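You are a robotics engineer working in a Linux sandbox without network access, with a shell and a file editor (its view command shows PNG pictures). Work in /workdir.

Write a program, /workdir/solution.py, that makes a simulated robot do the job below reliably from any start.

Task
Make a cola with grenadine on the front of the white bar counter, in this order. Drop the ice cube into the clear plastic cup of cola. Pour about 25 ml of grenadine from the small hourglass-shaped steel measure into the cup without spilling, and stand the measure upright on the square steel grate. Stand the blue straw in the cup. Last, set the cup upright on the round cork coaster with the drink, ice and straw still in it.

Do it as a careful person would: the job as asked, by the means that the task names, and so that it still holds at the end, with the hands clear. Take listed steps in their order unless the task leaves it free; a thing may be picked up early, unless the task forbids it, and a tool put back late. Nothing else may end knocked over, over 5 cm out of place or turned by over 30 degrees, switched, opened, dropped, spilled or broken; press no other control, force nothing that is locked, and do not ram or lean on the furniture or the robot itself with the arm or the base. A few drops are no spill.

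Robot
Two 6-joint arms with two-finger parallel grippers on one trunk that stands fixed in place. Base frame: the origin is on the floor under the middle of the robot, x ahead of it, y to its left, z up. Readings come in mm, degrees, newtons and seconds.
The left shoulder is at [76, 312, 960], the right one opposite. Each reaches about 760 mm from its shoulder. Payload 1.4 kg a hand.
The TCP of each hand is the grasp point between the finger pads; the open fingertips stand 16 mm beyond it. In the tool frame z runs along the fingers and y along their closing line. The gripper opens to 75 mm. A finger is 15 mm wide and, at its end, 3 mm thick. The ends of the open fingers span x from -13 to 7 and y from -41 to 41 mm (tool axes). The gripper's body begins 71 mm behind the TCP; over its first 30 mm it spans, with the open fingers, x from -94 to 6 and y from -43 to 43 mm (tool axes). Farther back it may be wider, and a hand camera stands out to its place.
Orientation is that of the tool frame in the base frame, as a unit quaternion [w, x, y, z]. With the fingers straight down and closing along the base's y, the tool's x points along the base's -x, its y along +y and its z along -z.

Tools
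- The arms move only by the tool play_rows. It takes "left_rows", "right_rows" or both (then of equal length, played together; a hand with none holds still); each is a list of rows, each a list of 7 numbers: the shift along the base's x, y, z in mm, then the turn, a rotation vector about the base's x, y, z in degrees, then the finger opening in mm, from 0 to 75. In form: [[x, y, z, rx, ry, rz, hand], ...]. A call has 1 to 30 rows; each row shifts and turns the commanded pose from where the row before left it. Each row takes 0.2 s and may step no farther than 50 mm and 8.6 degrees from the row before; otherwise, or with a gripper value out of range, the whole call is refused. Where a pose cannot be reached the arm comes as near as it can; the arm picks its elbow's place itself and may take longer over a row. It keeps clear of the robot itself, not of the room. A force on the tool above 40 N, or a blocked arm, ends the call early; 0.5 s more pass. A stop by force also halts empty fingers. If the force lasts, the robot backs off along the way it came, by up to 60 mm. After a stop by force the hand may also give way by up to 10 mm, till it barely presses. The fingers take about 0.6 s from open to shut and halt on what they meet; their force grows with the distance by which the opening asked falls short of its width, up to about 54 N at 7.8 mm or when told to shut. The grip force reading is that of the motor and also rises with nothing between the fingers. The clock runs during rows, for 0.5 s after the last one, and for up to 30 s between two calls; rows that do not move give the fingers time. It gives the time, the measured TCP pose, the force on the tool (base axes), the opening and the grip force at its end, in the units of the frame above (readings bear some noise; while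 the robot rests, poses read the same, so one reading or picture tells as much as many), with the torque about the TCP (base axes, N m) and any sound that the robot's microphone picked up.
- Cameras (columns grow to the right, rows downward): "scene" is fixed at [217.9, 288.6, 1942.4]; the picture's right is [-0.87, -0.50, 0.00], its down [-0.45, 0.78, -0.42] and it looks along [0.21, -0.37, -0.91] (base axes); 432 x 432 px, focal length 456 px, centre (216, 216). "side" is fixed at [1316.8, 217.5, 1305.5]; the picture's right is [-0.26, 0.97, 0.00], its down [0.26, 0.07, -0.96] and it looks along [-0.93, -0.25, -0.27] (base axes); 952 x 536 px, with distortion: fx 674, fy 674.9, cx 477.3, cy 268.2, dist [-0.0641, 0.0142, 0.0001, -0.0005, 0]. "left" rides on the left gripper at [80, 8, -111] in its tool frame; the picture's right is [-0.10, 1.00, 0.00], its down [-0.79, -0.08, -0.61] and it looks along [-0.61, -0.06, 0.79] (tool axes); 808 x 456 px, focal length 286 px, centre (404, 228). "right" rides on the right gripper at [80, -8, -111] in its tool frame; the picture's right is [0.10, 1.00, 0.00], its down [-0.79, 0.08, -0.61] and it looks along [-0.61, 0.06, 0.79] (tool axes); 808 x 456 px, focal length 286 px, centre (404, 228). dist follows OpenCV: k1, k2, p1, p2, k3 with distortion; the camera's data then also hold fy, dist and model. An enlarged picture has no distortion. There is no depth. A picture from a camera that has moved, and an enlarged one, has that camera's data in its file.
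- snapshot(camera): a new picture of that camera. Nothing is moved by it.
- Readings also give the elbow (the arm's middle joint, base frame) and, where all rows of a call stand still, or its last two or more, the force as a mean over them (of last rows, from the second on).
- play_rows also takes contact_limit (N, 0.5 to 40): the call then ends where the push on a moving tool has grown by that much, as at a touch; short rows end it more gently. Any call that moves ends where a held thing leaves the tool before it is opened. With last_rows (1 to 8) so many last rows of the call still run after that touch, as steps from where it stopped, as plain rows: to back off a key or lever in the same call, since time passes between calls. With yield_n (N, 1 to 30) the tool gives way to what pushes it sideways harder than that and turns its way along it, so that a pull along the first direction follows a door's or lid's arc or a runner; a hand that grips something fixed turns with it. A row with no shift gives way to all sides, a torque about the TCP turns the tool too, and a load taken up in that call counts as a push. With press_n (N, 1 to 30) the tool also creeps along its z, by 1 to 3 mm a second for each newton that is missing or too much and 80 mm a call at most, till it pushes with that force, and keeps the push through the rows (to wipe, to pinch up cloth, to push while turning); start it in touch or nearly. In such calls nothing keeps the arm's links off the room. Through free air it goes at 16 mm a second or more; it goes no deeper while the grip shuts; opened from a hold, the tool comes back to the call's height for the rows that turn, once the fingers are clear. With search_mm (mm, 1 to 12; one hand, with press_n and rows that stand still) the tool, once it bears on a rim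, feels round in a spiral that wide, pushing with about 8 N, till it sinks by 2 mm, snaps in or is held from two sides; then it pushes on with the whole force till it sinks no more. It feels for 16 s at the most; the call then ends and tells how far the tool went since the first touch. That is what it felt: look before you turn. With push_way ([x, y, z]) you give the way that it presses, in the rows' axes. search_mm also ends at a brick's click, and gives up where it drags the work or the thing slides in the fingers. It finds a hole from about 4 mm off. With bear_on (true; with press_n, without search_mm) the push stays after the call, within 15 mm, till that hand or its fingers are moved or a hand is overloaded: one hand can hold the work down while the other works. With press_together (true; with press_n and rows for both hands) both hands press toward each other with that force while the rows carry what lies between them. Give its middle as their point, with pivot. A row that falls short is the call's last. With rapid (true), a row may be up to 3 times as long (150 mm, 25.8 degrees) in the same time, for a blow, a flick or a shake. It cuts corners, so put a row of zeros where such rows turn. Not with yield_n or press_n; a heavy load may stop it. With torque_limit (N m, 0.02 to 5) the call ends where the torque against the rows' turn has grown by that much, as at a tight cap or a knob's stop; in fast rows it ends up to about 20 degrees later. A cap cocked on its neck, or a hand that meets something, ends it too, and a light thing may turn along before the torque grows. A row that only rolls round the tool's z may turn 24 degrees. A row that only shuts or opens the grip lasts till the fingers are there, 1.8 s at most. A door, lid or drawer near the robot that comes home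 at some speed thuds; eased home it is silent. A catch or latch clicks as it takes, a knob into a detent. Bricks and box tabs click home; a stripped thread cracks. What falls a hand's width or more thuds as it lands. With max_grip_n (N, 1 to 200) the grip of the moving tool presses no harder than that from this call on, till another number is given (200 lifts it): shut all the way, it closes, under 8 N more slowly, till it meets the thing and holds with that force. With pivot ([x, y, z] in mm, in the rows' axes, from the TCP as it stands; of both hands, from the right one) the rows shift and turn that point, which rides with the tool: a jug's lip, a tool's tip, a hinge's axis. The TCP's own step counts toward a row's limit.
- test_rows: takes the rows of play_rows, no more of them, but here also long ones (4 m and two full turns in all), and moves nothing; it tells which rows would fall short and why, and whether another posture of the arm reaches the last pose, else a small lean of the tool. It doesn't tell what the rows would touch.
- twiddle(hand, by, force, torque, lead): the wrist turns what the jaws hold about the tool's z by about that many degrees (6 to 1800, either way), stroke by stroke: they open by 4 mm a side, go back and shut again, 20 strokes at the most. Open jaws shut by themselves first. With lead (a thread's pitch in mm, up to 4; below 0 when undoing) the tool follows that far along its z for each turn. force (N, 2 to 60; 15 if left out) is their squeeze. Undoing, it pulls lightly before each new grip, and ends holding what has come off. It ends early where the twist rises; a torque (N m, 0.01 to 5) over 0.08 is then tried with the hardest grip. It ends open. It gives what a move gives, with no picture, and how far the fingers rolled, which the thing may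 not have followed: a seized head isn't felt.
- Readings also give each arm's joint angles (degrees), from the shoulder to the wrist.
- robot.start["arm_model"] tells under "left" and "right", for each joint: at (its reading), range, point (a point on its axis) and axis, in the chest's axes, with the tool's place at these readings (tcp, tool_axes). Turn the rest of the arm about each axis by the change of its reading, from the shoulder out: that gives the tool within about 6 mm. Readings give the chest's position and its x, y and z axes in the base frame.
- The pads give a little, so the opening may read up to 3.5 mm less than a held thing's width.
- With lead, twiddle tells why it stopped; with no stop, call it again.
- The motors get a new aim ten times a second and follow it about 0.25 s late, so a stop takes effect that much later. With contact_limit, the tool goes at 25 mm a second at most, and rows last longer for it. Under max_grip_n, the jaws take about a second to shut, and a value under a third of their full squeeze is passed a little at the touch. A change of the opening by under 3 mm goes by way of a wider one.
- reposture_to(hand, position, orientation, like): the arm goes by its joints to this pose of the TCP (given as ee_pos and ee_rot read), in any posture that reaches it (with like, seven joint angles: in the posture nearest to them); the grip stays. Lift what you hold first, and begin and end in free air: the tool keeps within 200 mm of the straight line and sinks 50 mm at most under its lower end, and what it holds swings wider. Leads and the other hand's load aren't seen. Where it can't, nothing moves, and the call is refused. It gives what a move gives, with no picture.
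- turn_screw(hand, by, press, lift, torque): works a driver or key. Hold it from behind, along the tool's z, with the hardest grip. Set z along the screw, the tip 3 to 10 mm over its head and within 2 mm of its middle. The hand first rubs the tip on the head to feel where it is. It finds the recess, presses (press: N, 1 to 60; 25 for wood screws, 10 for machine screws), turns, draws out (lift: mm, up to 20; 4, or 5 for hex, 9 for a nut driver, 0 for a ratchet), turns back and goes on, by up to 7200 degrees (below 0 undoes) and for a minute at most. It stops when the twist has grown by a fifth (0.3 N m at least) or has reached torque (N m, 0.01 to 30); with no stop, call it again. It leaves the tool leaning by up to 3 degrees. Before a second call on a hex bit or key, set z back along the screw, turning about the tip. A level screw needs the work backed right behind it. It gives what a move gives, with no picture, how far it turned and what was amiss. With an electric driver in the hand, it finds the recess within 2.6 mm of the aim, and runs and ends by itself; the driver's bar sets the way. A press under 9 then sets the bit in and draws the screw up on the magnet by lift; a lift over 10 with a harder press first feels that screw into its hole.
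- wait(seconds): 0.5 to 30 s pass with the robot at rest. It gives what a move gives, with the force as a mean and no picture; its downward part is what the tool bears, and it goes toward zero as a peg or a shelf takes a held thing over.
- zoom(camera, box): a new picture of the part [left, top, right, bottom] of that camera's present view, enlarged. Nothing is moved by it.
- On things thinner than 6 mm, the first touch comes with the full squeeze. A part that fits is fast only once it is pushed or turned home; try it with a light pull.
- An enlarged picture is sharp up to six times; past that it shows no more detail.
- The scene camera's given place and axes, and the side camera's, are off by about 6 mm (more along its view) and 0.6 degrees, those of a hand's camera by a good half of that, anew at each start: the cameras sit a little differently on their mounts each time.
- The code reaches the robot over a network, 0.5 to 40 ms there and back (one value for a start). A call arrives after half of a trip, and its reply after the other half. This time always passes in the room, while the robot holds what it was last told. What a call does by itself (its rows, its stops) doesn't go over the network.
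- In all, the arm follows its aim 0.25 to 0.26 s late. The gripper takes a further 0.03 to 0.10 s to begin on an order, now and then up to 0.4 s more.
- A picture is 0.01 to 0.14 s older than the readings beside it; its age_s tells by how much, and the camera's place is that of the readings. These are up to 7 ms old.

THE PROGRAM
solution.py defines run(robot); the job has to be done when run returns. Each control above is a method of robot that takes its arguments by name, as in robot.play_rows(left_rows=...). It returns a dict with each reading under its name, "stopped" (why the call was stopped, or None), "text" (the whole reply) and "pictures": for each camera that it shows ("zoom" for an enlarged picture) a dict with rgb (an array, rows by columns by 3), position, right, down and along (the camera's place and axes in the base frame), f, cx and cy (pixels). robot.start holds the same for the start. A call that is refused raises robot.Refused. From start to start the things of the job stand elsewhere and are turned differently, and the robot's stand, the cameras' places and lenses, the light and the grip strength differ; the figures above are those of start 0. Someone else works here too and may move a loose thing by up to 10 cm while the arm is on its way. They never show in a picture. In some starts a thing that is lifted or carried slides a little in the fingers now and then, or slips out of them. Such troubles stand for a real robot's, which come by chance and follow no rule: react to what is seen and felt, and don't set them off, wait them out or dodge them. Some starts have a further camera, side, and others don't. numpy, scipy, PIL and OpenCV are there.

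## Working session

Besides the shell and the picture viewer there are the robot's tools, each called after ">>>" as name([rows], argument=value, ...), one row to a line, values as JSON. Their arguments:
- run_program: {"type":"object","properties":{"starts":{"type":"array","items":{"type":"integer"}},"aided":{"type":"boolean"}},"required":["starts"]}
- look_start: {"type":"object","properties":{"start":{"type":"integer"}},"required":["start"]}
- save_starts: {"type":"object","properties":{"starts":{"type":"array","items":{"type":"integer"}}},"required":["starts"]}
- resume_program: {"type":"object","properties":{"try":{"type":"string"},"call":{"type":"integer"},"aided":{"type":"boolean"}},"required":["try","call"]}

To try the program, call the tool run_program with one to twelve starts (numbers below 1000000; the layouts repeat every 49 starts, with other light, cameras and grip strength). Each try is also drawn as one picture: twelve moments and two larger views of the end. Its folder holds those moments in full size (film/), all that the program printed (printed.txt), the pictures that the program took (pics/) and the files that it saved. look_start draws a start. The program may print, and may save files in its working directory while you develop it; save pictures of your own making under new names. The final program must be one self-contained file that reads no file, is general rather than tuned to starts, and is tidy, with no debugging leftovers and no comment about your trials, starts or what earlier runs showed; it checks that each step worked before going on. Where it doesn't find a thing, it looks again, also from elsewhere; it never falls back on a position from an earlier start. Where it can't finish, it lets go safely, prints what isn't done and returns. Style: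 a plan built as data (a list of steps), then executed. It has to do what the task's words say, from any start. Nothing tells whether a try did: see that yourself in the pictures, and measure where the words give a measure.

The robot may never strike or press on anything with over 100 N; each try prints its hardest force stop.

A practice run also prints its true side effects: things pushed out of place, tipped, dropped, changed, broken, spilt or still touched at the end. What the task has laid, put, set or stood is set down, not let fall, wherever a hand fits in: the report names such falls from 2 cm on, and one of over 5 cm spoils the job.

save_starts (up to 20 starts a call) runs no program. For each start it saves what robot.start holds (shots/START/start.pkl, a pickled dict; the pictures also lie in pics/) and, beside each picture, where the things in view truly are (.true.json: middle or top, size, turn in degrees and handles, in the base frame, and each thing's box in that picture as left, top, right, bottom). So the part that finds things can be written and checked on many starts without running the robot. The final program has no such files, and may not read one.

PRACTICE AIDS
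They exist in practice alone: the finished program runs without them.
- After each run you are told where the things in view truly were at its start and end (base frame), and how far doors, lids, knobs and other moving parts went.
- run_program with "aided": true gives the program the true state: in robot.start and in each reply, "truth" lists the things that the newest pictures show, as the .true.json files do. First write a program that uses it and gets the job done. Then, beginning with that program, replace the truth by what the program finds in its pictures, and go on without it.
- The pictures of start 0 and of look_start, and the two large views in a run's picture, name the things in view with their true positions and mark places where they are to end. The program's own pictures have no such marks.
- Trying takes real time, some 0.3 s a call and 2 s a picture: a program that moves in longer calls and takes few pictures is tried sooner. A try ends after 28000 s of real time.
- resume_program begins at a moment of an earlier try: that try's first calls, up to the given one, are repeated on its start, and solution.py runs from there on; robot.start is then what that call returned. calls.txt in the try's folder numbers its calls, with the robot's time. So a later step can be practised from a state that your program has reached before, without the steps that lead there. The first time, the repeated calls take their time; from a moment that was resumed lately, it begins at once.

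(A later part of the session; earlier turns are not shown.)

>>> run_program(starts=[100,101,102,103,104,105,106,107,108,109,110,111], aided=true)

```text
start 100: the program ran to its end; ended at 77 s after 58 calls; force stops 0; side effects: none; picture: runs/008_start100/film.png
truly, at the start (base frame, mm): ice cube middle [583.0, 139.0, 912.0], turned 63.0 degrees; clear plastic cup middle [491.0, 23.0, 941.0], turned 160.0 degrees; spirit measure middle [649.0, -133.0, 944.0], turned 23.0 degrees; drip tray grate middle [495.0, -335.0, 907.0], turned 5.0 degrees; paper straw middle [430.0, 320.0, 904.0], turned -90.0 degrees; cup lane top [491.0, 23.0, 904.0], turned 160.0 degrees; coaster middle [426.0, -124.0, 903.0], turned -159.0 degrees
truly, at the end (base frame, mm): ice cube middle [583.0, 139.0, 912.0], turned 63.0 degrees; clear plastic cup middle [491.0, 23.0, 941.0], turned 160.0 degrees; spirit measure middle [649.0, -133.0, 944.0], turned 23.0 degrees; drip tray grate middle [495.0, -335.0, 907.0], turned 5.0 degrees; paper straw middle [430.0, 320.0, 904.0], turned -90.0 degrees; cup lane top [491.0, 23.0, 904.0], turned 160.0 degrees; coaster middle [426.0, -124.0, 903.0], turned -159.0 degrees

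start 101: the program ran to its end; ended at 90 s after 59 calls; force stops 0; side effects: none; picture: runs/008_start101/film.png
truly, at the start (base frame, mm): ice cube middle [516.0, 387.0, 912.0], turned -45.0 degrees; clear plastic cup middle [618.0, 204.0, 941.0], turned -146.0 degrees; spirit measure middle [577.0, 7.0, 944.0], turned 159.0 degrees; drip tray grate middle [576.0, -188.0, 907.0], turned 120.0 degrees; paper straw middle [430.0, 470.0, 904.0], turned -90.0 degrees; cup lane top [618.0, 204.0, 904.0], turned -146.0 degrees; coaster middle [435.0, 34.0, 903.0], turned 109.0 degrees
truly, at the end (base frame, mm): ice cube middle [516.0, 387.0, 912.0], turned -45.0 degrees; clear plastic cup middle [618.0, 204.0, 941.0], turned -146.0 degrees; spirit measure middle [577.0, 7.0, 944.0], turned 159.0 degrees; drip tray grate middle [576.0, -188.0, 907.0], turned 120.0 degrees; paper straw middle [430.0, 470.0, 904.0], turned -90.0 degrees; cup lane top [618.0, 204.0, 904.0], turned -146.0 degrees; coaster middle [435.0, 34.0, 903.0], turned 109.0 degrees

start 102: the program ran to its end; ended at 88 s after 60 calls; force stops 0; side effects: none; picture: runs/008_start102/film.png
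truly, at the start (base frame, mm): ice cube middle [420.0, 191.0, 912.0], turned -46.0 degrees; clear plastic cup middle [496.0, 104.0, 941.0], turned 94.0 degrees; spirit measure middle [662.0, -278.0, 944.0], turned 34.0 degrees; drip tray grate middle [432.0, -410.0, 907.0], turned -113.0 degrees; paper straw middle [430.0, 270.0, 904.0], turned -90.0 degrees; cup lane top [496.0, 104.0, 904.0], turned 94.0 degrees; coaster middle [515.0, -157.0, 903.0], turned 108.0 degrees
truly, at the end (base frame, mm): ice cube middle [420.0, 191.0, 912.0], turned -46.0 degrees; clear plastic cup middle [496.0, 104.0, 941.0], turned 94.0 degrees; spirit measure middle [662.0, -278.0, 944.0], turned 34.0 degrees; drip tray grate middle [432.0, -410.0, 907.0], turned -113.0 degrees; paper straw middle [430.0, 270.0, 904.0], turned -90.0 degrees; cup lane top [496.0, 104.0, 904.0], turned 94.0 degrees; coaster middle [515.0, -157.0, 903.0], turned 108.0 degrees

start 103: the program ran to its end; ended at 81 s after 59 calls; force stops 0; side effects: none; picture: runs/008_start103/film.png
truly, at the start (base frame, mm): ice cube middle [519.0, 112.0, 912.0], turned 51.0 degrees; clear plastic cup middle [493.0, -27.0, 941.0], turned -39.0 degrees; spirit measure middle [575.0, -220.0, 944.0], turned -51.0 degrees; drip tray grate middle [468.0, -367.0, 907.0], turned -161.0 degrees; paper straw middle [430.0, 270.0, 904.0], turned -90.0 degrees; cup lane top [493.0, -27.0, 904.0], turned -39.0 degrees; coaster middle [422.0, -182.0, 903.0], turned -64.0 degrees
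truly, at the end (base frame, mm): ice cube middle [519.0, 112.0, 912.0], turned 51.0 degrees; clear plastic cup middle [493.0, -27.0, 941.0], turned -39.0 degrees; spirit measure middle [575.0, -220.0, 944.0], turned -51.0 degrees; drip tray grate middle [468.0, -367.0, 907.0], turned -161.0 degrees; paper straw middle [430.0, 270.0, 904.0], turned -90.0 degrees; cup lane top [493.0, -27.0, 904.0], turned -39.0 degrees; coaster middle [422.0, -182.0, 903.0], turned -64.0 degrees

start 104: the program ran to its end; ended at 98 s after 59 calls; force stops 0; side effects: none; picture: runs/008_start104/film.png
truly, at the start (base frame, mm): ice cube middle [544.0, 238.0, 912.0], turned 142.0 degrees; clear plastic cup middle [463.0, 99.0, 941.0], turned -150.0 degrees; spirit measure middle [576.0, -64.0, 944.0], turned 108.0 degrees; drip tray grate middle [554.0, -295.0, 907.0], turned 103.0 degrees; paper straw middle [430.0, 270.0, 904.0], turned -90.0 degrees; cup lane top [463.0, 99.0, 904.0], turned -150.0 degrees; coaster middle [452.0, -140.0, 903.0], turned 2.0 degrees
truly, at the end (base frame, mm): ice cube middle [544.0, 238.0, 912.0], turned 142.0 degrees; clear plastic cup middle [463.0, 99.0, 941.0], turned -150.0 degrees; spirit measure middle [576.0, -64.0, 944.0], turned 108.0 degrees; drip tray grate middle [554.0, -295.0, 907.0], turned 103.0 degrees; paper straw middle [430.0, 270.0, 904.0], turned -90.0 degrees; cup lane top [463.0, 99.0, 904.0], turned -150.0 degrees; coaster middle [452.0, -140.0, 903.0], turned 2.0 degrees

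start 105: the program ran to its end; ended at 101 s after 60 calls; force stops 0; side effects: none; picture: runs/008_start105/film.png
truly, at the start (base frame, mm): ice cube middle [613.0, 181.0, 912.0], turned -135.0 degrees; clear plastic cup middle [590.0, -22.0, 941.0], turned -71.0 degrees; spirit measure middle [686.0, -172.0, 944.0], turned -163.0 degrees; drip tray grate middle [494.0, -305.0, 907.0], turned -85.0 degrees; paper straw middle [430.0, 270.0, 904.0], turned -90.0 degrees; cup lane top [590.0, -22.0, 904.0], turned -71.0 degrees; coaster middle [467.0, -119.0, 903.0], turned 92.0 degrees
truly, at the end (base frame, mm): ice cube middle [613.0, 181.0, 912.0], turned -135.0 degrees; clear plastic cup middle [590.0, -22.0, 941.0], turned -71.0 degrees; spirit measure middle [686.0, -172.0, 944.0], turned -163.0 degrees; drip tray grate middle [494.0, -305.0, 907.0], turned -85.0 degrees; paper straw middle [430.0, 270.0, 904.0], turned -90.0 degrees; cup lane top [590.0, -22.0, 904.0], turned -71.0 degrees; coaster middle [467.0, -119.0, 903.0], turned 92.0 degrees

start 106: the program ran to its end; ended at 93 s after 61 calls; force stops 0; side effects: none; picture: runs/008_start106/film.png
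truly, at the start (base frame, mm): ice cube middle [573.0, -48.0, 912.0], turned -80.0 degrees; clear plastic cup middle [562.0, -135.0, 941.0], turned -134.0 degrees; spirit measure middle [522.0, -245.0, 944.0], turned -79.0 degrees; drip tray grate middle [648.0, -382.0, 907.0], turned -8.0 degrees; paper straw middle [430.0, 220.0, 904.0], turned -90.0 degrees; cup lane top [562.0, -135.0, 904.0], turned -134.0 degrees; coaster middle [394.0, -223.0, 903.0], turned 58.0 degrees
truly, at the end (base frame, mm): ice cube middle [573.0, -48.0, 912.0], turned -80.0 degrees; clear plastic cup middle [562.0, -135.0, 941.0], turned -134.0 degrees; spirit measure middle [522.0, -245.0, 944.0], turned -79.0 degrees; drip tray grate middle [648.0, -382.0, 907.0], turned -8.0 degrees; paper straw middle [430.0, 220.0, 904.0], turned -90.0 degrees; cup lane top [562.0, -135.0, 904.0], turned -134.0 degrees; coaster middle [394.0, -223.0, 903.0], turned 58.0 degrees

start 107: the program ran to its end; ended at 100 s after 60 calls; force stops 0; side effects: none; picture: runs/008_start107/film.png
truly, at the start (base frame, mm): ice cube middle [490.0, 199.0, 912.0], turned -54.0 degrees; clear plastic cup middle [576.0, 37.0, 941.0], turned -19.0 degrees; spirit measure middle [670.0, -194.0, 944.0], turned 64.0 degrees; drip tray grate middle [597.0, -312.0, 907.0], turned 0.0 degrees; paper straw middle [430.0, 270.0, 904.0], turned -90.0 degrees; cup lane top [576.0, 37.0, 904.0], turned -19.0 degrees; coaster middle [475.0, -173.0, 903.0], turned -82.0 degrees
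truly, at the end (base frame, mm): ice cube middle [490.0, 199.0, 912.0], turned -54.0 degrees; clear plastic cup middle [576.0, 37.0, 941.0], turned -19.0 degrees; spirit measure middle [670.0, -194.0, 944.0], turned 64.0 degrees; drip tray grate middle [597.0, -312.0, 907.0], turned 0.0 degrees; paper straw middle [430.0, 270.0, 904.0], turned -90.0 degrees; cup lane top [576.0, 37.0, 904.0], turned -19.0 degrees; coaster middle [475.0, -173.0, 903.0], turned -82.0 degrees

start 108: the program ran to its end; ended at 110 s after 62 calls; force stops 0; side effects: none; picture: runs/008_start108/film.png
truly, at the start (base frame, mm): ice cube middle [545.0, 26.0, 912.0], turned 86.0 degrees; clear plastic cup middle [452.0, -41.0, 941.0], turned -90.0 degrees; spirit measure middle [657.0, -221.0, 944.0], turned -122.0 degrees; drip tray grate middle [483.0, -476.0, 907.0], turned 157.0 degrees; paper straw middle [430.0, 220.0, 904.0], turned -90.0 degrees; cup lane top [452.0, -41.0, 904.0], turned -90.0 degrees; coaster middle [498.0, -266.0, 903.0], turned 60.0 degrees
truly, at the end (base frame, mm): ice cube middle [545.0, 26.0, 912.0], turned 86.0 degrees; clear plastic cup middle [452.0, -41.0, 941.0], turned -90.0 degrees; spirit measure middle [657.0, -221.0, 944.0], turned -122.0 degrees; drip tray grate middle [483.0, -476.0, 907.0], turned 157.0 degrees; paper straw middle [430.0, 220.0, 904.0], turned -90.0 degrees; cup lane top [452.0, -41.0, 904.0], turned -90.0 degrees; coaster middle [498.0, -266.0, 903.0], turned 60.0 degrees

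start 109: the program ran to its end; ended at 93 s after 62 calls; force stops 0; side effects: none; picture: runs/008_start109/film.png
truly, at the start (base frame, mm): ice cube middle [626.0, 142.0, 912.0], turned -152.0 degrees; clear plastic cup middle [639.0, -73.0, 941.0], turned 22.0 degrees; spirit measure middle [663.0, -345.0, 944.0], turned 15.0 degrees; drip tray grate middle [415.0, -455.0, 907.0], turned -11.0 degrees; paper straw middle [430.0, 170.0, 904.0], turned -90.0 degrees; cup lane top [639.0, -73.0, 904.0], turned 22.0 degrees; coaster middle [382.0, -229.0, 903.0], turned 169.0 degrees
truly, at the end (base frame, mm): ice cube middle [626.0, 142.0, 912.0], turned -152.0 degrees; clear plastic cup middle [639.0, -73.0, 941.0], turned 22.0 degrees; spirit measure middle [663.0, -345.0, 944.0], turned 15.0 degrees; drip tray grate middle [415.0, -455.0, 907.0], turned -11.0 degrees; paper straw middle [430.0, 170.0, 904.0], turned -90.0 degrees; cup lane top [639.0, -73.0, 904.0], turned 22.0 degrees; coaster middle [382.0, -229.0, 903.0], turned 169.0 degrees

start 110: the program ran to its end; ended at 86 s after 58 calls; force stops 0; side effects: none; picture: runs/008_start110/film.png
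truly, at the start (base frame, mm): ice cube middle [424.0, 152.0, 912.0], turned -92.0 degrees; clear plastic cup middle [472.0, 60.0, 941.0], turned -5.0 degrees; spirit measure middle [564.0, -135.0, 944.0], turned -142.0 degrees; drip tray grate middle [567.0, -415.0, 907.0], turned 116.0 degrees; paper straw middle [430.0, 270.0, 904.0], turned -90.0 degrees; cup lane top [472.0, 60.0, 904.0], turned -5.0 degrees; coaster middle [444.0, -172.0, 903.0], turned -23.0 degrees
truly, at the end (base frame, mm): ice cube middle [424.0, 152.0, 912.0], turned -92.0 degrees; clear plastic cup middle [472.0, 60.0, 941.0], turned -5.0 degrees; spirit measure middle [564.0, -135.0, 944.0], turned -142.0 degrees; drip tray grate middle [567.0, -415.0, 907.0], turned 116.0 degrees; paper straw middle [430.0, 270.0, 904.0], turned -90.0 degrees; cup lane top [472.0, 60.0, 904.0], turned -5.0 degrees; coaster middle [444.0, -172.0, 903.0], turned -23.0 degrees

start 111: the program ran to its end; ended at 91 s after 62 calls; force stops 0; side effects: none; picture: runs/008_start111/film.png
truly, at the start (base frame, mm): ice cube middle [659.0, 107.0, 913.0], turned -80.0 degrees; clear plastic cup middle [557.0, -67.0, 941.0], turned -21.0 degrees; spirit measure middle [652.0, -285.0, 944.0], turned -153.0 degrees; drip tray grate middle [508.0, -414.0, 907.0], turned 28.0 degrees; paper straw middle [430.0, 170.0, 904.0], turned -90.0 degrees; cup lane top [557.0, -67.0, 904.0], turned -21.0 degrees; coaster middle [416.0, -171.0, 903.0], turned -135.0 degrees
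truly, at the end (base frame, mm): ice cube middle [659.0, 107.0, 913.0], turned -80.0 degrees; clear plastic cup middle [557.0, -67.0, 941.0], turned -21.0 degrees; spirit measure middle [652.0, -285.0, 944.0], turned -153.0 degrees; drip tray grate middle [508.0, -414.0, 907.0], turned 28.0 degrees; paper straw middle [430.0, 170.0, 904.0], turned -90.0 degrees; cup lane top [557.0, -67.0, 904.0], turned -21.0 degrees; coaster middle [416.0, -171.0, 903.0], turned -135.0 degrees
```

```bash
cd /workdir; du -sh runs; df -h . | tail -1
(cat dev/kin.py dev/harness.py; echo CAL=False; cat dev/e3.py) > solution.py
```

```text
884M	runs
/dev/vda        252G  2.7G   79G   4% /
```

>>> run_program(starts=[113,114,116,122,127,131,132,135,137,139,142,143], aided=true)

```text
start 113: the program ran to its end; ended at 7 s after 12 calls; force stops 0; side effects: none; picture: runs/009_start113/film.png
truly, at the start (base frame, mm): ice cube middle [605.0, 79.0, 912.0], turned 152.0 degrees; clear plastic cup middle [488.0, -14.0, 941.0], turned -94.0 degrees; spirit measure middle [577.0, -29.0, 944.0], turned 118.0 degrees; drip tray grate middle [527.0, -422.0, 907.0], turned 121.0 degrees; paper straw middle [430.0, 270.0, 904.0], turned -90.0 degrees; cup lane top [488.0, -14.0, 904.0], turned -94.0 degrees; coaster middle [583.0, -142.0, 903.0], turned -63.0 degrees
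truly, at the end (base frame, mm): ice cube middle [605.0, 79.0, 912.0], turned 152.0 degrees; clear plastic cup middle [488.0, -14.0, 941.0], turned -94.0 degrees; spirit measure middle [577.0, -29.0, 944.0], turned 118.0 degrees; drip tray grate middle [527.0, -422.0, 907.0], turned 121.0 degrees; paper straw middle [430.0, 270.0, 904.0], turned -90.0 degrees; cup lane top [488.0, -14.0, 904.0], turned -94.0 degrees; coaster middle [583.0, -142.0, 903.0], turned -63.0 degrees

start 114: the program ran to its end; ended at 9 s after 13 calls; force stops 0; side effects: none; picture: runs/009_start114/film.png
truly, at the start (base frame, mm): ice cube middle [695.0, 161.0, 912.0], turned 125.0 degrees; clear plastic cup middle [592.0, 124.0, 941.0], turned -76.0 degrees; spirit measure middle [714.0, -299.0, 944.0], turned -88.0 degrees; drip tray grate middle [544.0, -396.0, 907.0], turned -167.0 degrees; paper straw middle [530.0, 270.0, 904.0], turned -90.0 degrees; cup lane top [592.0, 124.0, 904.0], turned -76.0 degrees; coaster middle [550.0, -121.0, 903.0], turned 153.0 degrees
truly, at the end (base frame, mm): ice cube middle [695.0, 161.0, 912.0], turned 125.0 degrees; clear plastic cup middle [592.0, 124.0, 941.0], turned -76.0 degrees; spirit measure middle [714.0, -299.0, 944.0], turned -88.0 degrees; drip tray grate middle [544.0, -396.0, 907.0], turned -167.0 degrees; paper straw middle [530.0, 270.0, 904.0], turned -90.0 degrees; cup lane top [592.0, 124.0, 904.0], turned -76.0 degrees; coaster middle [550.0, -121.0, 903.0], turned 153.0 degrees

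start 116: the program ran to its end; ended at 8 s after 12 calls; force stops 0; side effects: none; picture: runs/009_start116/film.png
truly, at the start (base frame, mm): ice cube middle [675.0, 363.0, 912.0], turned 67.0 degrees; clear plastic cup middle [473.0, 327.0, 941.0], turned -174.0 degrees; spirit measure middle [589.0, 50.0, 944.0], turned 36.0 degrees; drip tray grate middle [658.0, -121.0, 907.0], turned 128.0 degrees; paper straw middle [430.0, 470.0, 904.0], turned -90.0 degrees; cup lane top [473.0, 327.0, 904.0], turned -174.0 degrees; coaster middle [468.0, 81.0, 903.0], turned 1.0 degrees
truly, at the end (base frame, mm): ice cube middle [675.0, 363.0, 912.0], turned 67.0 degrees; clear plastic cup middle [473.0, 327.0, 941.0], turned -174.0 degrees; spirit measure middle [589.0, 50.0, 944.0], turned 36.0 degrees; drip tray grate middle [658.0, -121.0, 907.0], turned 128.0 degrees; paper straw middle [430.0, 470.0, 904.0], turned -90.0 degrees; cup lane top [473.0, 327.0, 904.0], turned -174.0 degrees; coaster middle [468.0, 81.0, 903.0], turned 1.0 degrees

start 122: the program ran to its end; ended at 9 s after 13 calls; force stops 0; side effects: none; picture: runs/009_start122/film.png
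truly, at the start (base frame, mm): ice cube middle [744.0, 63.0, 912.0], turned 98.0 degrees; clear plastic cup middle [641.0, 174.0, 941.0], turned -107.0 degrees; spirit measure middle [648.0, -11.0, 944.0], turned 140.0 degrees; drip tray grate middle [640.0, -393.0, 907.0], turned 40.0 degrees; paper straw middle [580.0, 320.0, 904.0], turned -90.0 degrees; cup lane top [641.0, 174.0, 904.0], turned -107.0 degrees; coaster middle [545.0, -84.0, 903.0], turned 87.0 degrees
truly, at the end (base frame, mm): ice cube middle [744.0, 63.0, 912.0], turned 98.0 degrees; clear plastic cup middle [641.0, 174.0, 941.0], turned -107.0 degrees; spirit measure middle [648.0, -11.0, 944.0], turned 140.0 degrees; drip tray grate middle [640.0, -393.0, 907.0], turned 40.0 degrees; paper straw middle [580.0, 320.0, 904.0], turned -90.0 degrees; cup lane top [641.0, 174.0, 904.0], turned -107.0 degrees; coaster middle [545.0, -84.0, 903.0], turned 87.0 degrees

start 127: the program ran to its end; ended at 7 s after 12 calls; force stops 0; side effects: none; picture: runs/009_start127/film.png
truly, at the start (base frame, mm): ice cube middle [595.0, 16.0, 912.0], turned 116.0 degrees; clear plastic cup middle [436.0, -37.0, 941.0], turned 92.0 degrees; spirit measure middle [640.0, -57.0, 944.0], turned -12.0 degrees; drip tray grate middle [621.0, -309.0, 907.0], turned 38.0 degrees; paper straw middle [430.0, 270.0, 904.0], turned -90.0 degrees; cup lane top [436.0, -37.0, 904.0], turned 92.0 degrees; coaster middle [434.0, -149.0, 903.0], turned 98.0 degrees
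truly, at the end (base frame, mm): ice cube middle [595.0, 16.0, 912.0], turned 116.0 degrees; clear plastic cup middle [436.0, -37.0, 941.0], turned 92.0 degrees; spirit measure middle [640.0, -57.0, 944.0], turned -12.0 degrees; drip tray grate middle [621.0, -309.0, 907.0], turned 38.0 degrees; paper straw middle [430.0, 270.0, 904.0], turned -90.0 degrees; cup lane top [436.0, -37.0, 904.0], turned 92.0 degrees; coaster middle [434.0, -149.0, 903.0], turned 98.0 degrees

start 131: the program ran to its end; ended at 9 s after 13 calls; force stops 0; side effects: none; picture: runs/009_start131/film.png
truly, at the start (base frame, mm): ice cube middle [753.0, 192.0, 912.0], turned -150.0 degrees; clear plastic cup middle [554.0, 241.0, 941.0], turned -89.0 degrees; spirit measure middle [620.0, 68.0, 944.0], turned 79.0 degrees; drip tray grate middle [815.0, -140.0, 907.0], turned 74.0 degrees; paper straw middle [580.0, 420.0, 904.0], turned -90.0 degrees; cup lane top [554.0, 241.0, 904.0], turned -89.0 degrees; coaster middle [531.0, -32.0, 903.0], turned 98.0 degrees
truly, at the end (base frame, mm): ice cube middle [753.0, 192.0, 912.0], turned -150.0 degrees; clear plastic cup middle [554.0, 241.0, 941.0], turned -89.0 degrees; spirit measure middle [620.0, 68.0, 944.0], turned 79.0 degrees; drip tray grate middle [815.0, -140.0, 907.0], turned 74.0 degrees; paper straw middle [580.0, 420.0, 904.0], turned -90.0 degrees; cup lane top [554.0, 241.0, 904.0], turned -89.0 degrees; coaster middle [531.0, -32.0, 903.0], turned 98.0 degrees

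start 132: the program ran to its end; ended at 9 s after 13 calls; force stops 0; side effects: none; picture: runs/009_start132/film.png
truly, at the start (base frame, mm): ice cube middle [714.0, 330.0, 912.0], turned -76.0 degrees; clear plastic cup middle [524.0, 298.0, 941.0], turned 177.0 degrees; spirit measure middle [730.0, 250.0, 944.0], turned 112.0 degrees; drip tray grate middle [711.0, 5.0, 907.0], turned 36.0 degrees; paper straw middle [530.0, 570.0, 904.0], turned -90.0 degrees; cup lane top [524.0, 298.0, 904.0], turned 177.0 degrees; coaster middle [510.0, 123.0, 903.0], turned 1.0 degrees
truly, at the end (base frame, mm): ice cube middle [714.0, 330.0, 912.0], turned -76.0 degrees; clear plastic cup middle [524.0, 298.0, 941.0], turned 177.0 degrees; spirit measure middle [730.0, 250.0, 944.0], turned 112.0 degrees; drip tray grate middle [711.0, 5.0, 907.0], turned 36.0 degrees; paper straw middle [530.0, 570.0, 904.0], turned -90.0 degrees; cup lane top [524.0, 298.0, 904.0], turned 177.0 degrees; coaster middle [510.0, 123.0, 903.0], turned 1.0 degrees

start 135: the program ran to its end; ended at 6 s after 11 calls; force stops 0; side effects: none; picture: runs/009_start135/film.png
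truly, at the start (base frame, mm): ice cube middle [626.0, -54.0, 912.0], turned 96.0 degrees; clear plastic cup middle [499.0, -132.0, 941.0], turned 178.0 degrees; spirit measure middle [596.0, -363.0, 944.0], turned -65.0 degrees; drip tray grate middle [447.0, -488.0, 907.0], turned 168.0 degrees; paper straw middle [380.0, 120.0, 904.0], turned -90.0 degrees; cup lane top [499.0, -132.0, 904.0], turned 178.0 degrees; coaster middle [346.0, -192.0, 903.0], turned 165.0 degrees
truly, at the end (base frame, mm): ice cube middle [626.0, -54.0, 912.0], turned 96.0 degrees; clear plastic cup middle [499.0, -132.0, 941.0], turned 178.0 degrees; spirit measure middle [596.0, -363.0, 944.0], turned -65.0 degrees; drip tray grate middle [447.0, -488.0, 907.0], turned 168.0 degrees; paper straw middle [380.0, 120.0, 904.0], turned -90.0 degrees; cup lane top [499.0, -132.0, 904.0], turned 178.0 degrees; coaster middle [346.0, -192.0, 903.0], turned 165.0 degrees

start 137: the program ran to its end; ended at 9 s after 13 calls; force stops 0; side effects: none; picture: runs/009_start137/film.png
truly, at the start (base frame, mm): ice cube middle [756.0, -11.0, 912.0], turned -158.0 degrees; clear plastic cup middle [553.0, 7.0, 941.0], turned 46.0 degrees; spirit measure middle [643.0, -158.0, 944.0], turned -3.0 degrees; drip tray grate middle [661.0, -502.0, 907.0], turned 73.0 degrees; paper straw middle [580.0, 220.0, 904.0], turned -90.0 degrees; cup lane top [553.0, 7.0, 904.0], turned 46.0 degrees; coaster middle [543.0, -242.0, 903.0], turned 102.0 degrees
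truly, at the end (base frame, mm): ice cube middle [756.0, -11.0, 912.0], turned -158.0 degrees; clear plastic cup middle [553.0, 7.0, 941.0], turned 46.0 degrees; spirit measure middle [643.0, -158.0, 944.0], turned -3.0 degrees; drip tray grate middle [661.0, -502.0, 907.0], turned 73.0 degrees; paper straw middle [580.0, 220.0, 904.0], turned -90.0 degrees; cup lane top [553.0, 7.0, 904.0], turned 46.0 degrees; coaster middle [543.0, -242.0, 903.0], turned 102.0 degrees

start 139: the program ran to its end; ended at 9 s after 13 calls; force stops 0; side effects: none; picture: runs/009_start139/film.png
truly, at the start (base frame, mm): ice cube middle [612.0, 350.0, 912.0], turned -112.0 degrees; clear plastic cup middle [531.0, 218.0, 941.0], turned -163.0 degrees; spirit measure middle [708.0, 62.0, 944.0], turned -1.0 degrees; drip tray grate middle [621.0, -249.0, 907.0], turned 80.0 degrees; paper straw middle [580.0, 420.0, 904.0], turned -90.0 degrees; cup lane top [531.0, 218.0, 904.0], turned -163.0 degrees; coaster middle [541.0, 41.0, 903.0], turned -61.0 degrees
truly, at the end (base frame, mm): ice cube middle [612.0, 350.0, 912.0], turned -112.0 degrees; clear plastic cup middle [531.0, 218.0, 941.0], turned -163.0 degrees; spirit measure middle [708.0, 62.0, 944.0], turned -1.0 degrees; drip tray grate middle [621.0, -249.0, 907.0], turned 80.0 degrees; paper straw middle [580.0, 420.0, 904.0], turned -90.0 degrees; cup lane top [531.0, 218.0, 904.0], turned -163.0 degrees; coaster middle [541.0, 41.0, 903.0], turned -61.0 degrees

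start 142: the program ran to its end; ended at 7 s after 12 calls; force stops 0; side effects: none; picture: runs/009_start142/film.png
truly, at the start (base frame, mm): ice cube middle [460.0, 8.0, 912.0], turned 124.0 degrees; clear plastic cup middle [533.0, 11.0, 941.0], turned -93.0 degrees; spirit measure middle [647.0, -194.0, 944.0], turned -128.0 degrees; drip tray grate middle [476.0, -389.0, 907.0], turned -118.0 degrees; paper straw middle [430.0, 270.0, 904.0], turned -90.0 degrees; cup lane top [533.0, 11.0, 904.0], turned -93.0 degrees; coaster middle [520.0, -178.0, 903.0], turned 108.0 degrees
truly, at the end (base frame, mm): ice cube middle [460.0, 8.0, 912.0], turned 124.0 degrees; clear plastic cup middle [533.0, 11.0, 941.0], turned -93.0 degrees; spirit measure middle [647.0, -194.0, 944.0], turned -128.0 degrees; drip tray grate middle [476.0, -389.0, 907.0], turned -118.0 degrees; paper straw middle [430.0, 270.0, 904.0], turned -90.0 degrees; cup lane top [533.0, 11.0, 904.0], turned -93.0 degrees; coaster middle [520.0, -178.0, 903.0], turned 108.0 degrees

start 143: the program ran to its end; ended at 9 s after 13 calls; force stops 0; side effects: none; picture: runs/009_start143/film.png
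truly, at the start (base frame, mm): ice cube middle [632.0, 53.0, 912.0], turned 46.0 degrees; clear plastic cup middle [568.0, -84.0, 941.0], turned 165.0 degrees; spirit measure middle [452.0, -345.0, 944.0], turned 85.0 degrees; drip tray grate middle [589.0, -421.0, 907.0], turned 138.0 degrees; paper straw middle [430.0, 170.0, 904.0], turned -90.0 degrees; cup lane top [568.0, -84.0, 904.0], turned 165.0 degrees; coaster middle [398.0, -173.0, 903.0], turned 155.0 degrees
truly, at the end (base frame, mm): ice cube middle [632.0, 53.0, 912.0], turned 46.0 degrees; clear plastic cup middle [568.0, -84.0, 941.0], turned 165.0 degrees; spirit measure middle [452.0, -345.0, 944.0], turned 85.0 degrees; drip tray grate middle [589.0, -421.0, 907.0], turned 138.0 degrees; paper straw middle [430.0, 170.0, 904.0], turned -90.0 degrees; cup lane top [568.0, -84.0, 904.0], turned 165.0 degrees; coaster middle [398.0, -173.0, 903.0], turned 155.0 degrees
```

```bash
cd /workdir; ls; ls dev; cat dev/kin.py
```

```text
dev
pics
runs
shots
solution.py
start0
a.png
align.py
b.png
e1.py
e2.py
e3.py
fit.py
harness.py
kin.py
layouts.npy
m_scene.png
m_side.png
mont.py
summ.py
t1.py
t2.py
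t3.py
t4.py
t5.py
tile.py
vis.py
import numpy as np
from scipy.spatial.transform import Rotation as Rot
def rv(v): return Rot.from_rotvec(np.radians(v)).as_matrix()
def rvec(R): return np.degrees(Rot.from_matrix(R).as_rotvec())
def Rz(a): return rv([0,0,a])
def Ry(a): return rv([0,a,0])
def Rx(a): return rv([a,0,0])
def T(R,p):
    M=np.eye(4); M[:3,:3]=R; M[:3,3]=p; return M
def tool(az,pitch,roll=0):
    "tool z at azimuth az, pitch below horizontal; pitch<90 camera below"
    return Rz(az)@Ry(90+pitch)@Rz(roll)
L1,L2,OFF,L5,L6,LX,SH=264.0,252.24,13.76,73.9,166.4,44.0,20.0
LO=np.array([-148,-88,2,-88,2,-118.]);HI=np.array([173,118,175,88,178,118.])
def fk(q,side,frames=False):
    s=1 if side=='right' else -1
    M=T(Rz(s*q[0]),[60,-300*s,960]); F=[M]
    M=M@T(Ry(q[1]),[SH,0,0]);F.append(M)
    M=M@T(Ry(q[2]),[0,0,L1]);F.append(M)
    M=M@T(Ry(q[3]),[-L2*np.sin(np.radians(OFF)),0,L2*np.cos(np.radians(OFF))]);F.append(M)
    M=M@T(Rx(s*(q[4]-90)),[0,0,L5]);F.append(M)
    M=M@T(Rz(s*q[5]),[0,0,0]);F.append(M)
    M=M@T(np.eye(3),[LX,0,L6]);F.append(M)
    return F if frames else M
def ik(M,side):
    s=1 if side=='right' else -1
    R=M[:3,:3]; W=M[:3,3]-R@[LX,0,L6]-[60,-300*s,960]
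    a=np.degrees(np.arctan2(W[1],W[0])); Ra=Rz(-a); W=Ra@W; R=Ra@R
    z=R[:,2]; b=np.degrees(np.arcsin(np.clip(-z[1],-1,1))); ph=np.degrees(np.arctan2(z[0],z[2]))%360
    Q=(Ry(ph)@Rx(b)).T@R; c=np.degrees(np.arctan2(Q[1,0],Q[0,0]))
    r=W[0]-SH-L5*np.sin(np.radians(ph)); h=W[2]-L5*np.cos(np.radians(ph))
    ce=(r*r+h*h-L1*L1-L2*L2)/(2*L1*L2)
    if abs(ce)>1: return None
    e=np.arccos(ce); q2=np.degrees(np.arctan2(r,h)-np.arctan2(L2*np.sin(e),L1+L2*np.cos(e))); q3=np.degrees(e)+OFF
    return np.array([s*a,q2,q3,ph-q2-q3,90+s*b,s*c])
def margin(q): return -99 if q is None else min((q-LO).min(),(HI-q).min(),q[2]-OFF-15)
def jq(r,side): return np.delete(np.array(r[side+'_joint angles']),2)
def pose(r,side): return T(Rot.from_quat(r[side+'_ee_rot'],scalar_first=True).as_matrix(),r[side+'_ee_pos'])
```

```bash
cd /workdir; cat dev/harness.py; cat dev/e3.py; cat dev/vis.py
```

```text
import pickle, time
class H:
    def __init__(s,robot):
        s.r=robot; s.last=robot.start; s.log=[]
        s.cmd={h:pose(robot.start,h) for h in ('left','right')}; s.w={h:75. if robot.start[h+'_gripper_width']>70 else 0. for h in ('left','right')}
        s.truth={t['name']:t for t in robot.start.get('truth',[])}
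    def note(s,r,tag=None):
        if 'time' in r: s.last=r
        for t in r.get('truth',[]) or []: s.truth[t['name']]=t
        return r
    def rows(s,h,path,w=None):
        out=[];c=s.cmd[h]
        for M in path:
            out.append([*map(float,M[:3,3]-c[:3,3]),*map(float,rvec(M[:3,:3]@c[:3,:3].T)),float(s.w[h] if w is None else w)]); c=M
        return out
    def play(s,h,path,w=None,**k):
        if w is not None: s.w[h]=w
        for i in range(0,len(path),30):
            p=path[i:i+30]
            r=s.note(s.r.play_rows(**{h+'_rows':s.rows(h,p)},**k)); s.cmd[h]=p[-1]
            odd=[f'{a}: {b}' for a,b in r.items() if a not in s.r.start and 'allow' not in a and 'mean' not in a]
            if r['stopped'] or odd: print('  !',r['stopped'],odd)
            if r['stopped']: s.cmd[h]=pose(r,h); break
        return r
    def line(s,h,M,step=25,ang=6,**k):
        c=s.cmd[h]; d=M[:3,3]-c[:3,3]; v=rvec(M[:3,:3]@c[:3,:3].T)
        n=max(1,int(np.ceil(max(np.linalg.norm(d)/step,np.linalg.norm(v)/ang))))
        return s.play(h,[T(rv(v*i/n)@c[:3,:3],c[:3,3]+d*i/n) for i in range(1,n+1)],**k)
    def joint(s,h,q,step=35,ang=7,**k):
        if np.ndim(q)==2: q=ik(q,h)
        q0=ik(s.cmd[h],h); n=1
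        while True:
            P=[fk(q0+(q-q0)*i/n,h) for i in range(n+1)]
            if all(np.linalg.norm(a[:3,3]-b[:3,3])<=step and np.linalg.norm(rvec(a[:3,:3]@b[:3,:3].T))<=ang for a,b in zip(P,P[1:])): break
            n+=1
        return s.play(h,P[1:],**k)
    def grip(s,h,w,**k): return s.play(h,[s.cmd[h]],w=w,**k)
    def err(s,h):
        M=pose(s.last,h);c=s.cmd[h]
        return f"t={s.last['time']} dp={np.round(M[:3,3]-c[:3,3],1)} dr={np.round(rvec(M[:3,:3]@c[:3,:3].T),1)} dq={np.round(jq(s.last,h)-ik(c,h),1) if ik(c,h) is not None else None} F={s.last[h+'_contact_force']} w={s.last[h+'_gripper_width']} gf={s.last[h+'_grip_force']}"
    def snap(s,cam,tag=''):
        r=s.note(s.r.snapshot(camera=cam)); p=r['pictures'][cam]; s.log.append(dict(tag=tag,cam=cam,pic=p,read={k:v for k,v in s.last.items() if k!='pictures'},truth=r.get('truth'),cmd=dict(s.cmd))); return p
    def zoom(s,cam,box,tag=''):
        r=s.note(s.r.zoom(camera=cam,box=[int(round(b)) for b in box])); p=r['pictures']['zoom']; s.log.append(dict(tag=tag,cam=cam+'-zoom',pic=p,read={k:v for k,v in s.last.items() if k!='pictures'},truth=r.get('truth'),cmd=dict(s.cmd))); return p
    def see(s,X,h=60,cam='side',tag=''):
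        p=s.r.start['pictures'][cam]; u=np.clip(proj(p,X),h,np.array(p['rgb'].shape[1::-1])-h); return s.zoom(cam,[u[0]-h,u[1]-h,u[0]+h,u[1]+h],tag)
    def save(s): pickle.dump(dict(log=s.log,start=s.r.start),open('log.pkl','wb'))
    def unfold(s,h):
        M=s.cmd[h].copy()
        if M[2,3]<1000:
            M[2,3]=1000; s.line(h,M)
def proj(p, X):
    d=np.array(X,float)-p['position']
    return np.array([p['cx']+p['f']*(d@p['right'])/(d@p['along']), p['cy']+p['f']*(d@p['down'])/(d@p['along'])]).T
def run(robot):
    s=H(robot); rng=np.random.default_rng(int(abs(robot.start['pictures']['scene']['position'][0])*10))
    park=np.array([-60,-10,100,45,90,0.])
    for h in ('left','right'):
        s.unfold(h); s.joint(h,park)
    for i in range(3):
        for j in range(3): s.zoom('scene',[144*i,144*j,144*i+144,144*j+144],'tile')
    sx=s.truth['paper straw']['centre'][0]
    if CAL:
      for n in ['clear plastic cup','spirit measure']:
        s.see(s.truth[n]['centre'],45,'side',n)
      for h in ('left','right'):
        sg=1 if h=='left' else -1
        k=0
        while k<10:
            p=np.array([rng.uniform(380,760),sg*rng.uniform(-150,400),rng.uniform(1040,1130)])
            az=np.degrees(np.arctan2(p[1]-300*sg,p[0]-60))+rng.uniform(-50,50)
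            M=T(tool(az,rng.uniform(15,90),rng.uniform(-130,130)),p); q=ik(M,h)
            if margin(q)<4: continue
            if k%3==2 and np.hypot(p[0]-60,p[1]-300*sg)<600: continue
            view=M[:3,:3]@[-.61,0,.79]
            if view[2]>-.4: continue
            c=M[:3,:3]@[80,0,-111]+p; hit=c+view*(900-c[2])/view[2]
            if not(sx+30<hit[0]<sx+330 and abs(hit[1])<400): continue
            q0=ik(s.cmd[h],h); ok=True
            for t in np.linspace(0,1,15):
                F=fk(q0+(q-q0)*t,h)
                P=np.array([[0,40,16],[0,-40,16],[100,0,-125],[-94,70,-71],[-94,-70,-71]])@F[:3,:3].T+F[:3,3]
                if P[:,2].min()<1015: ok=False
            if not ok: continue
            s.joint(h,q); s.zoom(h,[0,0,808,456],'cal'); s.log[-1]['from']=q0
            if k==0: s.zoom(h,[290,150,520,280],'tips')
            k+=1
        s.joint(h,park)
    s.save()
import numpy as np, cv2, pickle
from kin import *
class V:
    def __init__(s,p):
        s.rgb=p['rgb']; s.f=p['f']; s.c=np.array([p['cx'],p['cy']])-0.5
        R=Rot.from_matrix(np.array([p['right'],p['down'],p['along']]).T).as_matrix()
        s.M=T(R,p['position'])
    def proj(s,X,M=None):
        M=s.M if M is None else M
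        d=(np.asarray(X,float)-M[:3,3])@M[:3,:3]
        return s.c+s.f*d[...,:2]/np.where(d[...,2:]>1,d[...,2:],np.nan)
    def hit(s,uv,z,M=None):
        M=s.M if M is None else M
        uv=np.asarray(uv,float); d=np.concatenate([(uv-s.c)/s.f,np.ones(uv.shape[:-1]+(1,))],-1)@M[:3,:3].T
        return M[:3,3]+d*((z-M[2,3])/d[...,2:])
X0,X1,Y0,Y1=250,1050,-750,750
def grid(z,res=1.):
    x,y=np.meshgrid(np.arange(X0,X1,res),np.arange(Y0,Y1,res),indexing='ij'); return np.dstack([x,y,np.full_like(x,z)])
def warp(v,G,M=None,img=None):
    uv=np.nan_to_num(v.proj(G,M),nan=-99).astype(np.float32); img=v.rgb if img is None else img
    ok=(uv[...,0]>=-.5)&(uv[...,1]>=-.5)&(uv[...,0]<=img.shape[1]-.5)&(uv[...,1]<=img.shape[0]-.5)
    return cv2.remap(img,uv[...,0],uv[...,1],cv2.INTER_LINEAR,borderMode=cv2.BORDER_REPLICATE),ok
def mosaic(log):
    t=[l['pic'] for l in log if l['tag']=='tile']; n=int(round(len(t)**.5))
    p=dict(t[0]); p['rgb']=np.hstack([np.vstack([t[i*n+j]['rgb'] for j in range(n)]) for i in range(n)]); return V(p)
```

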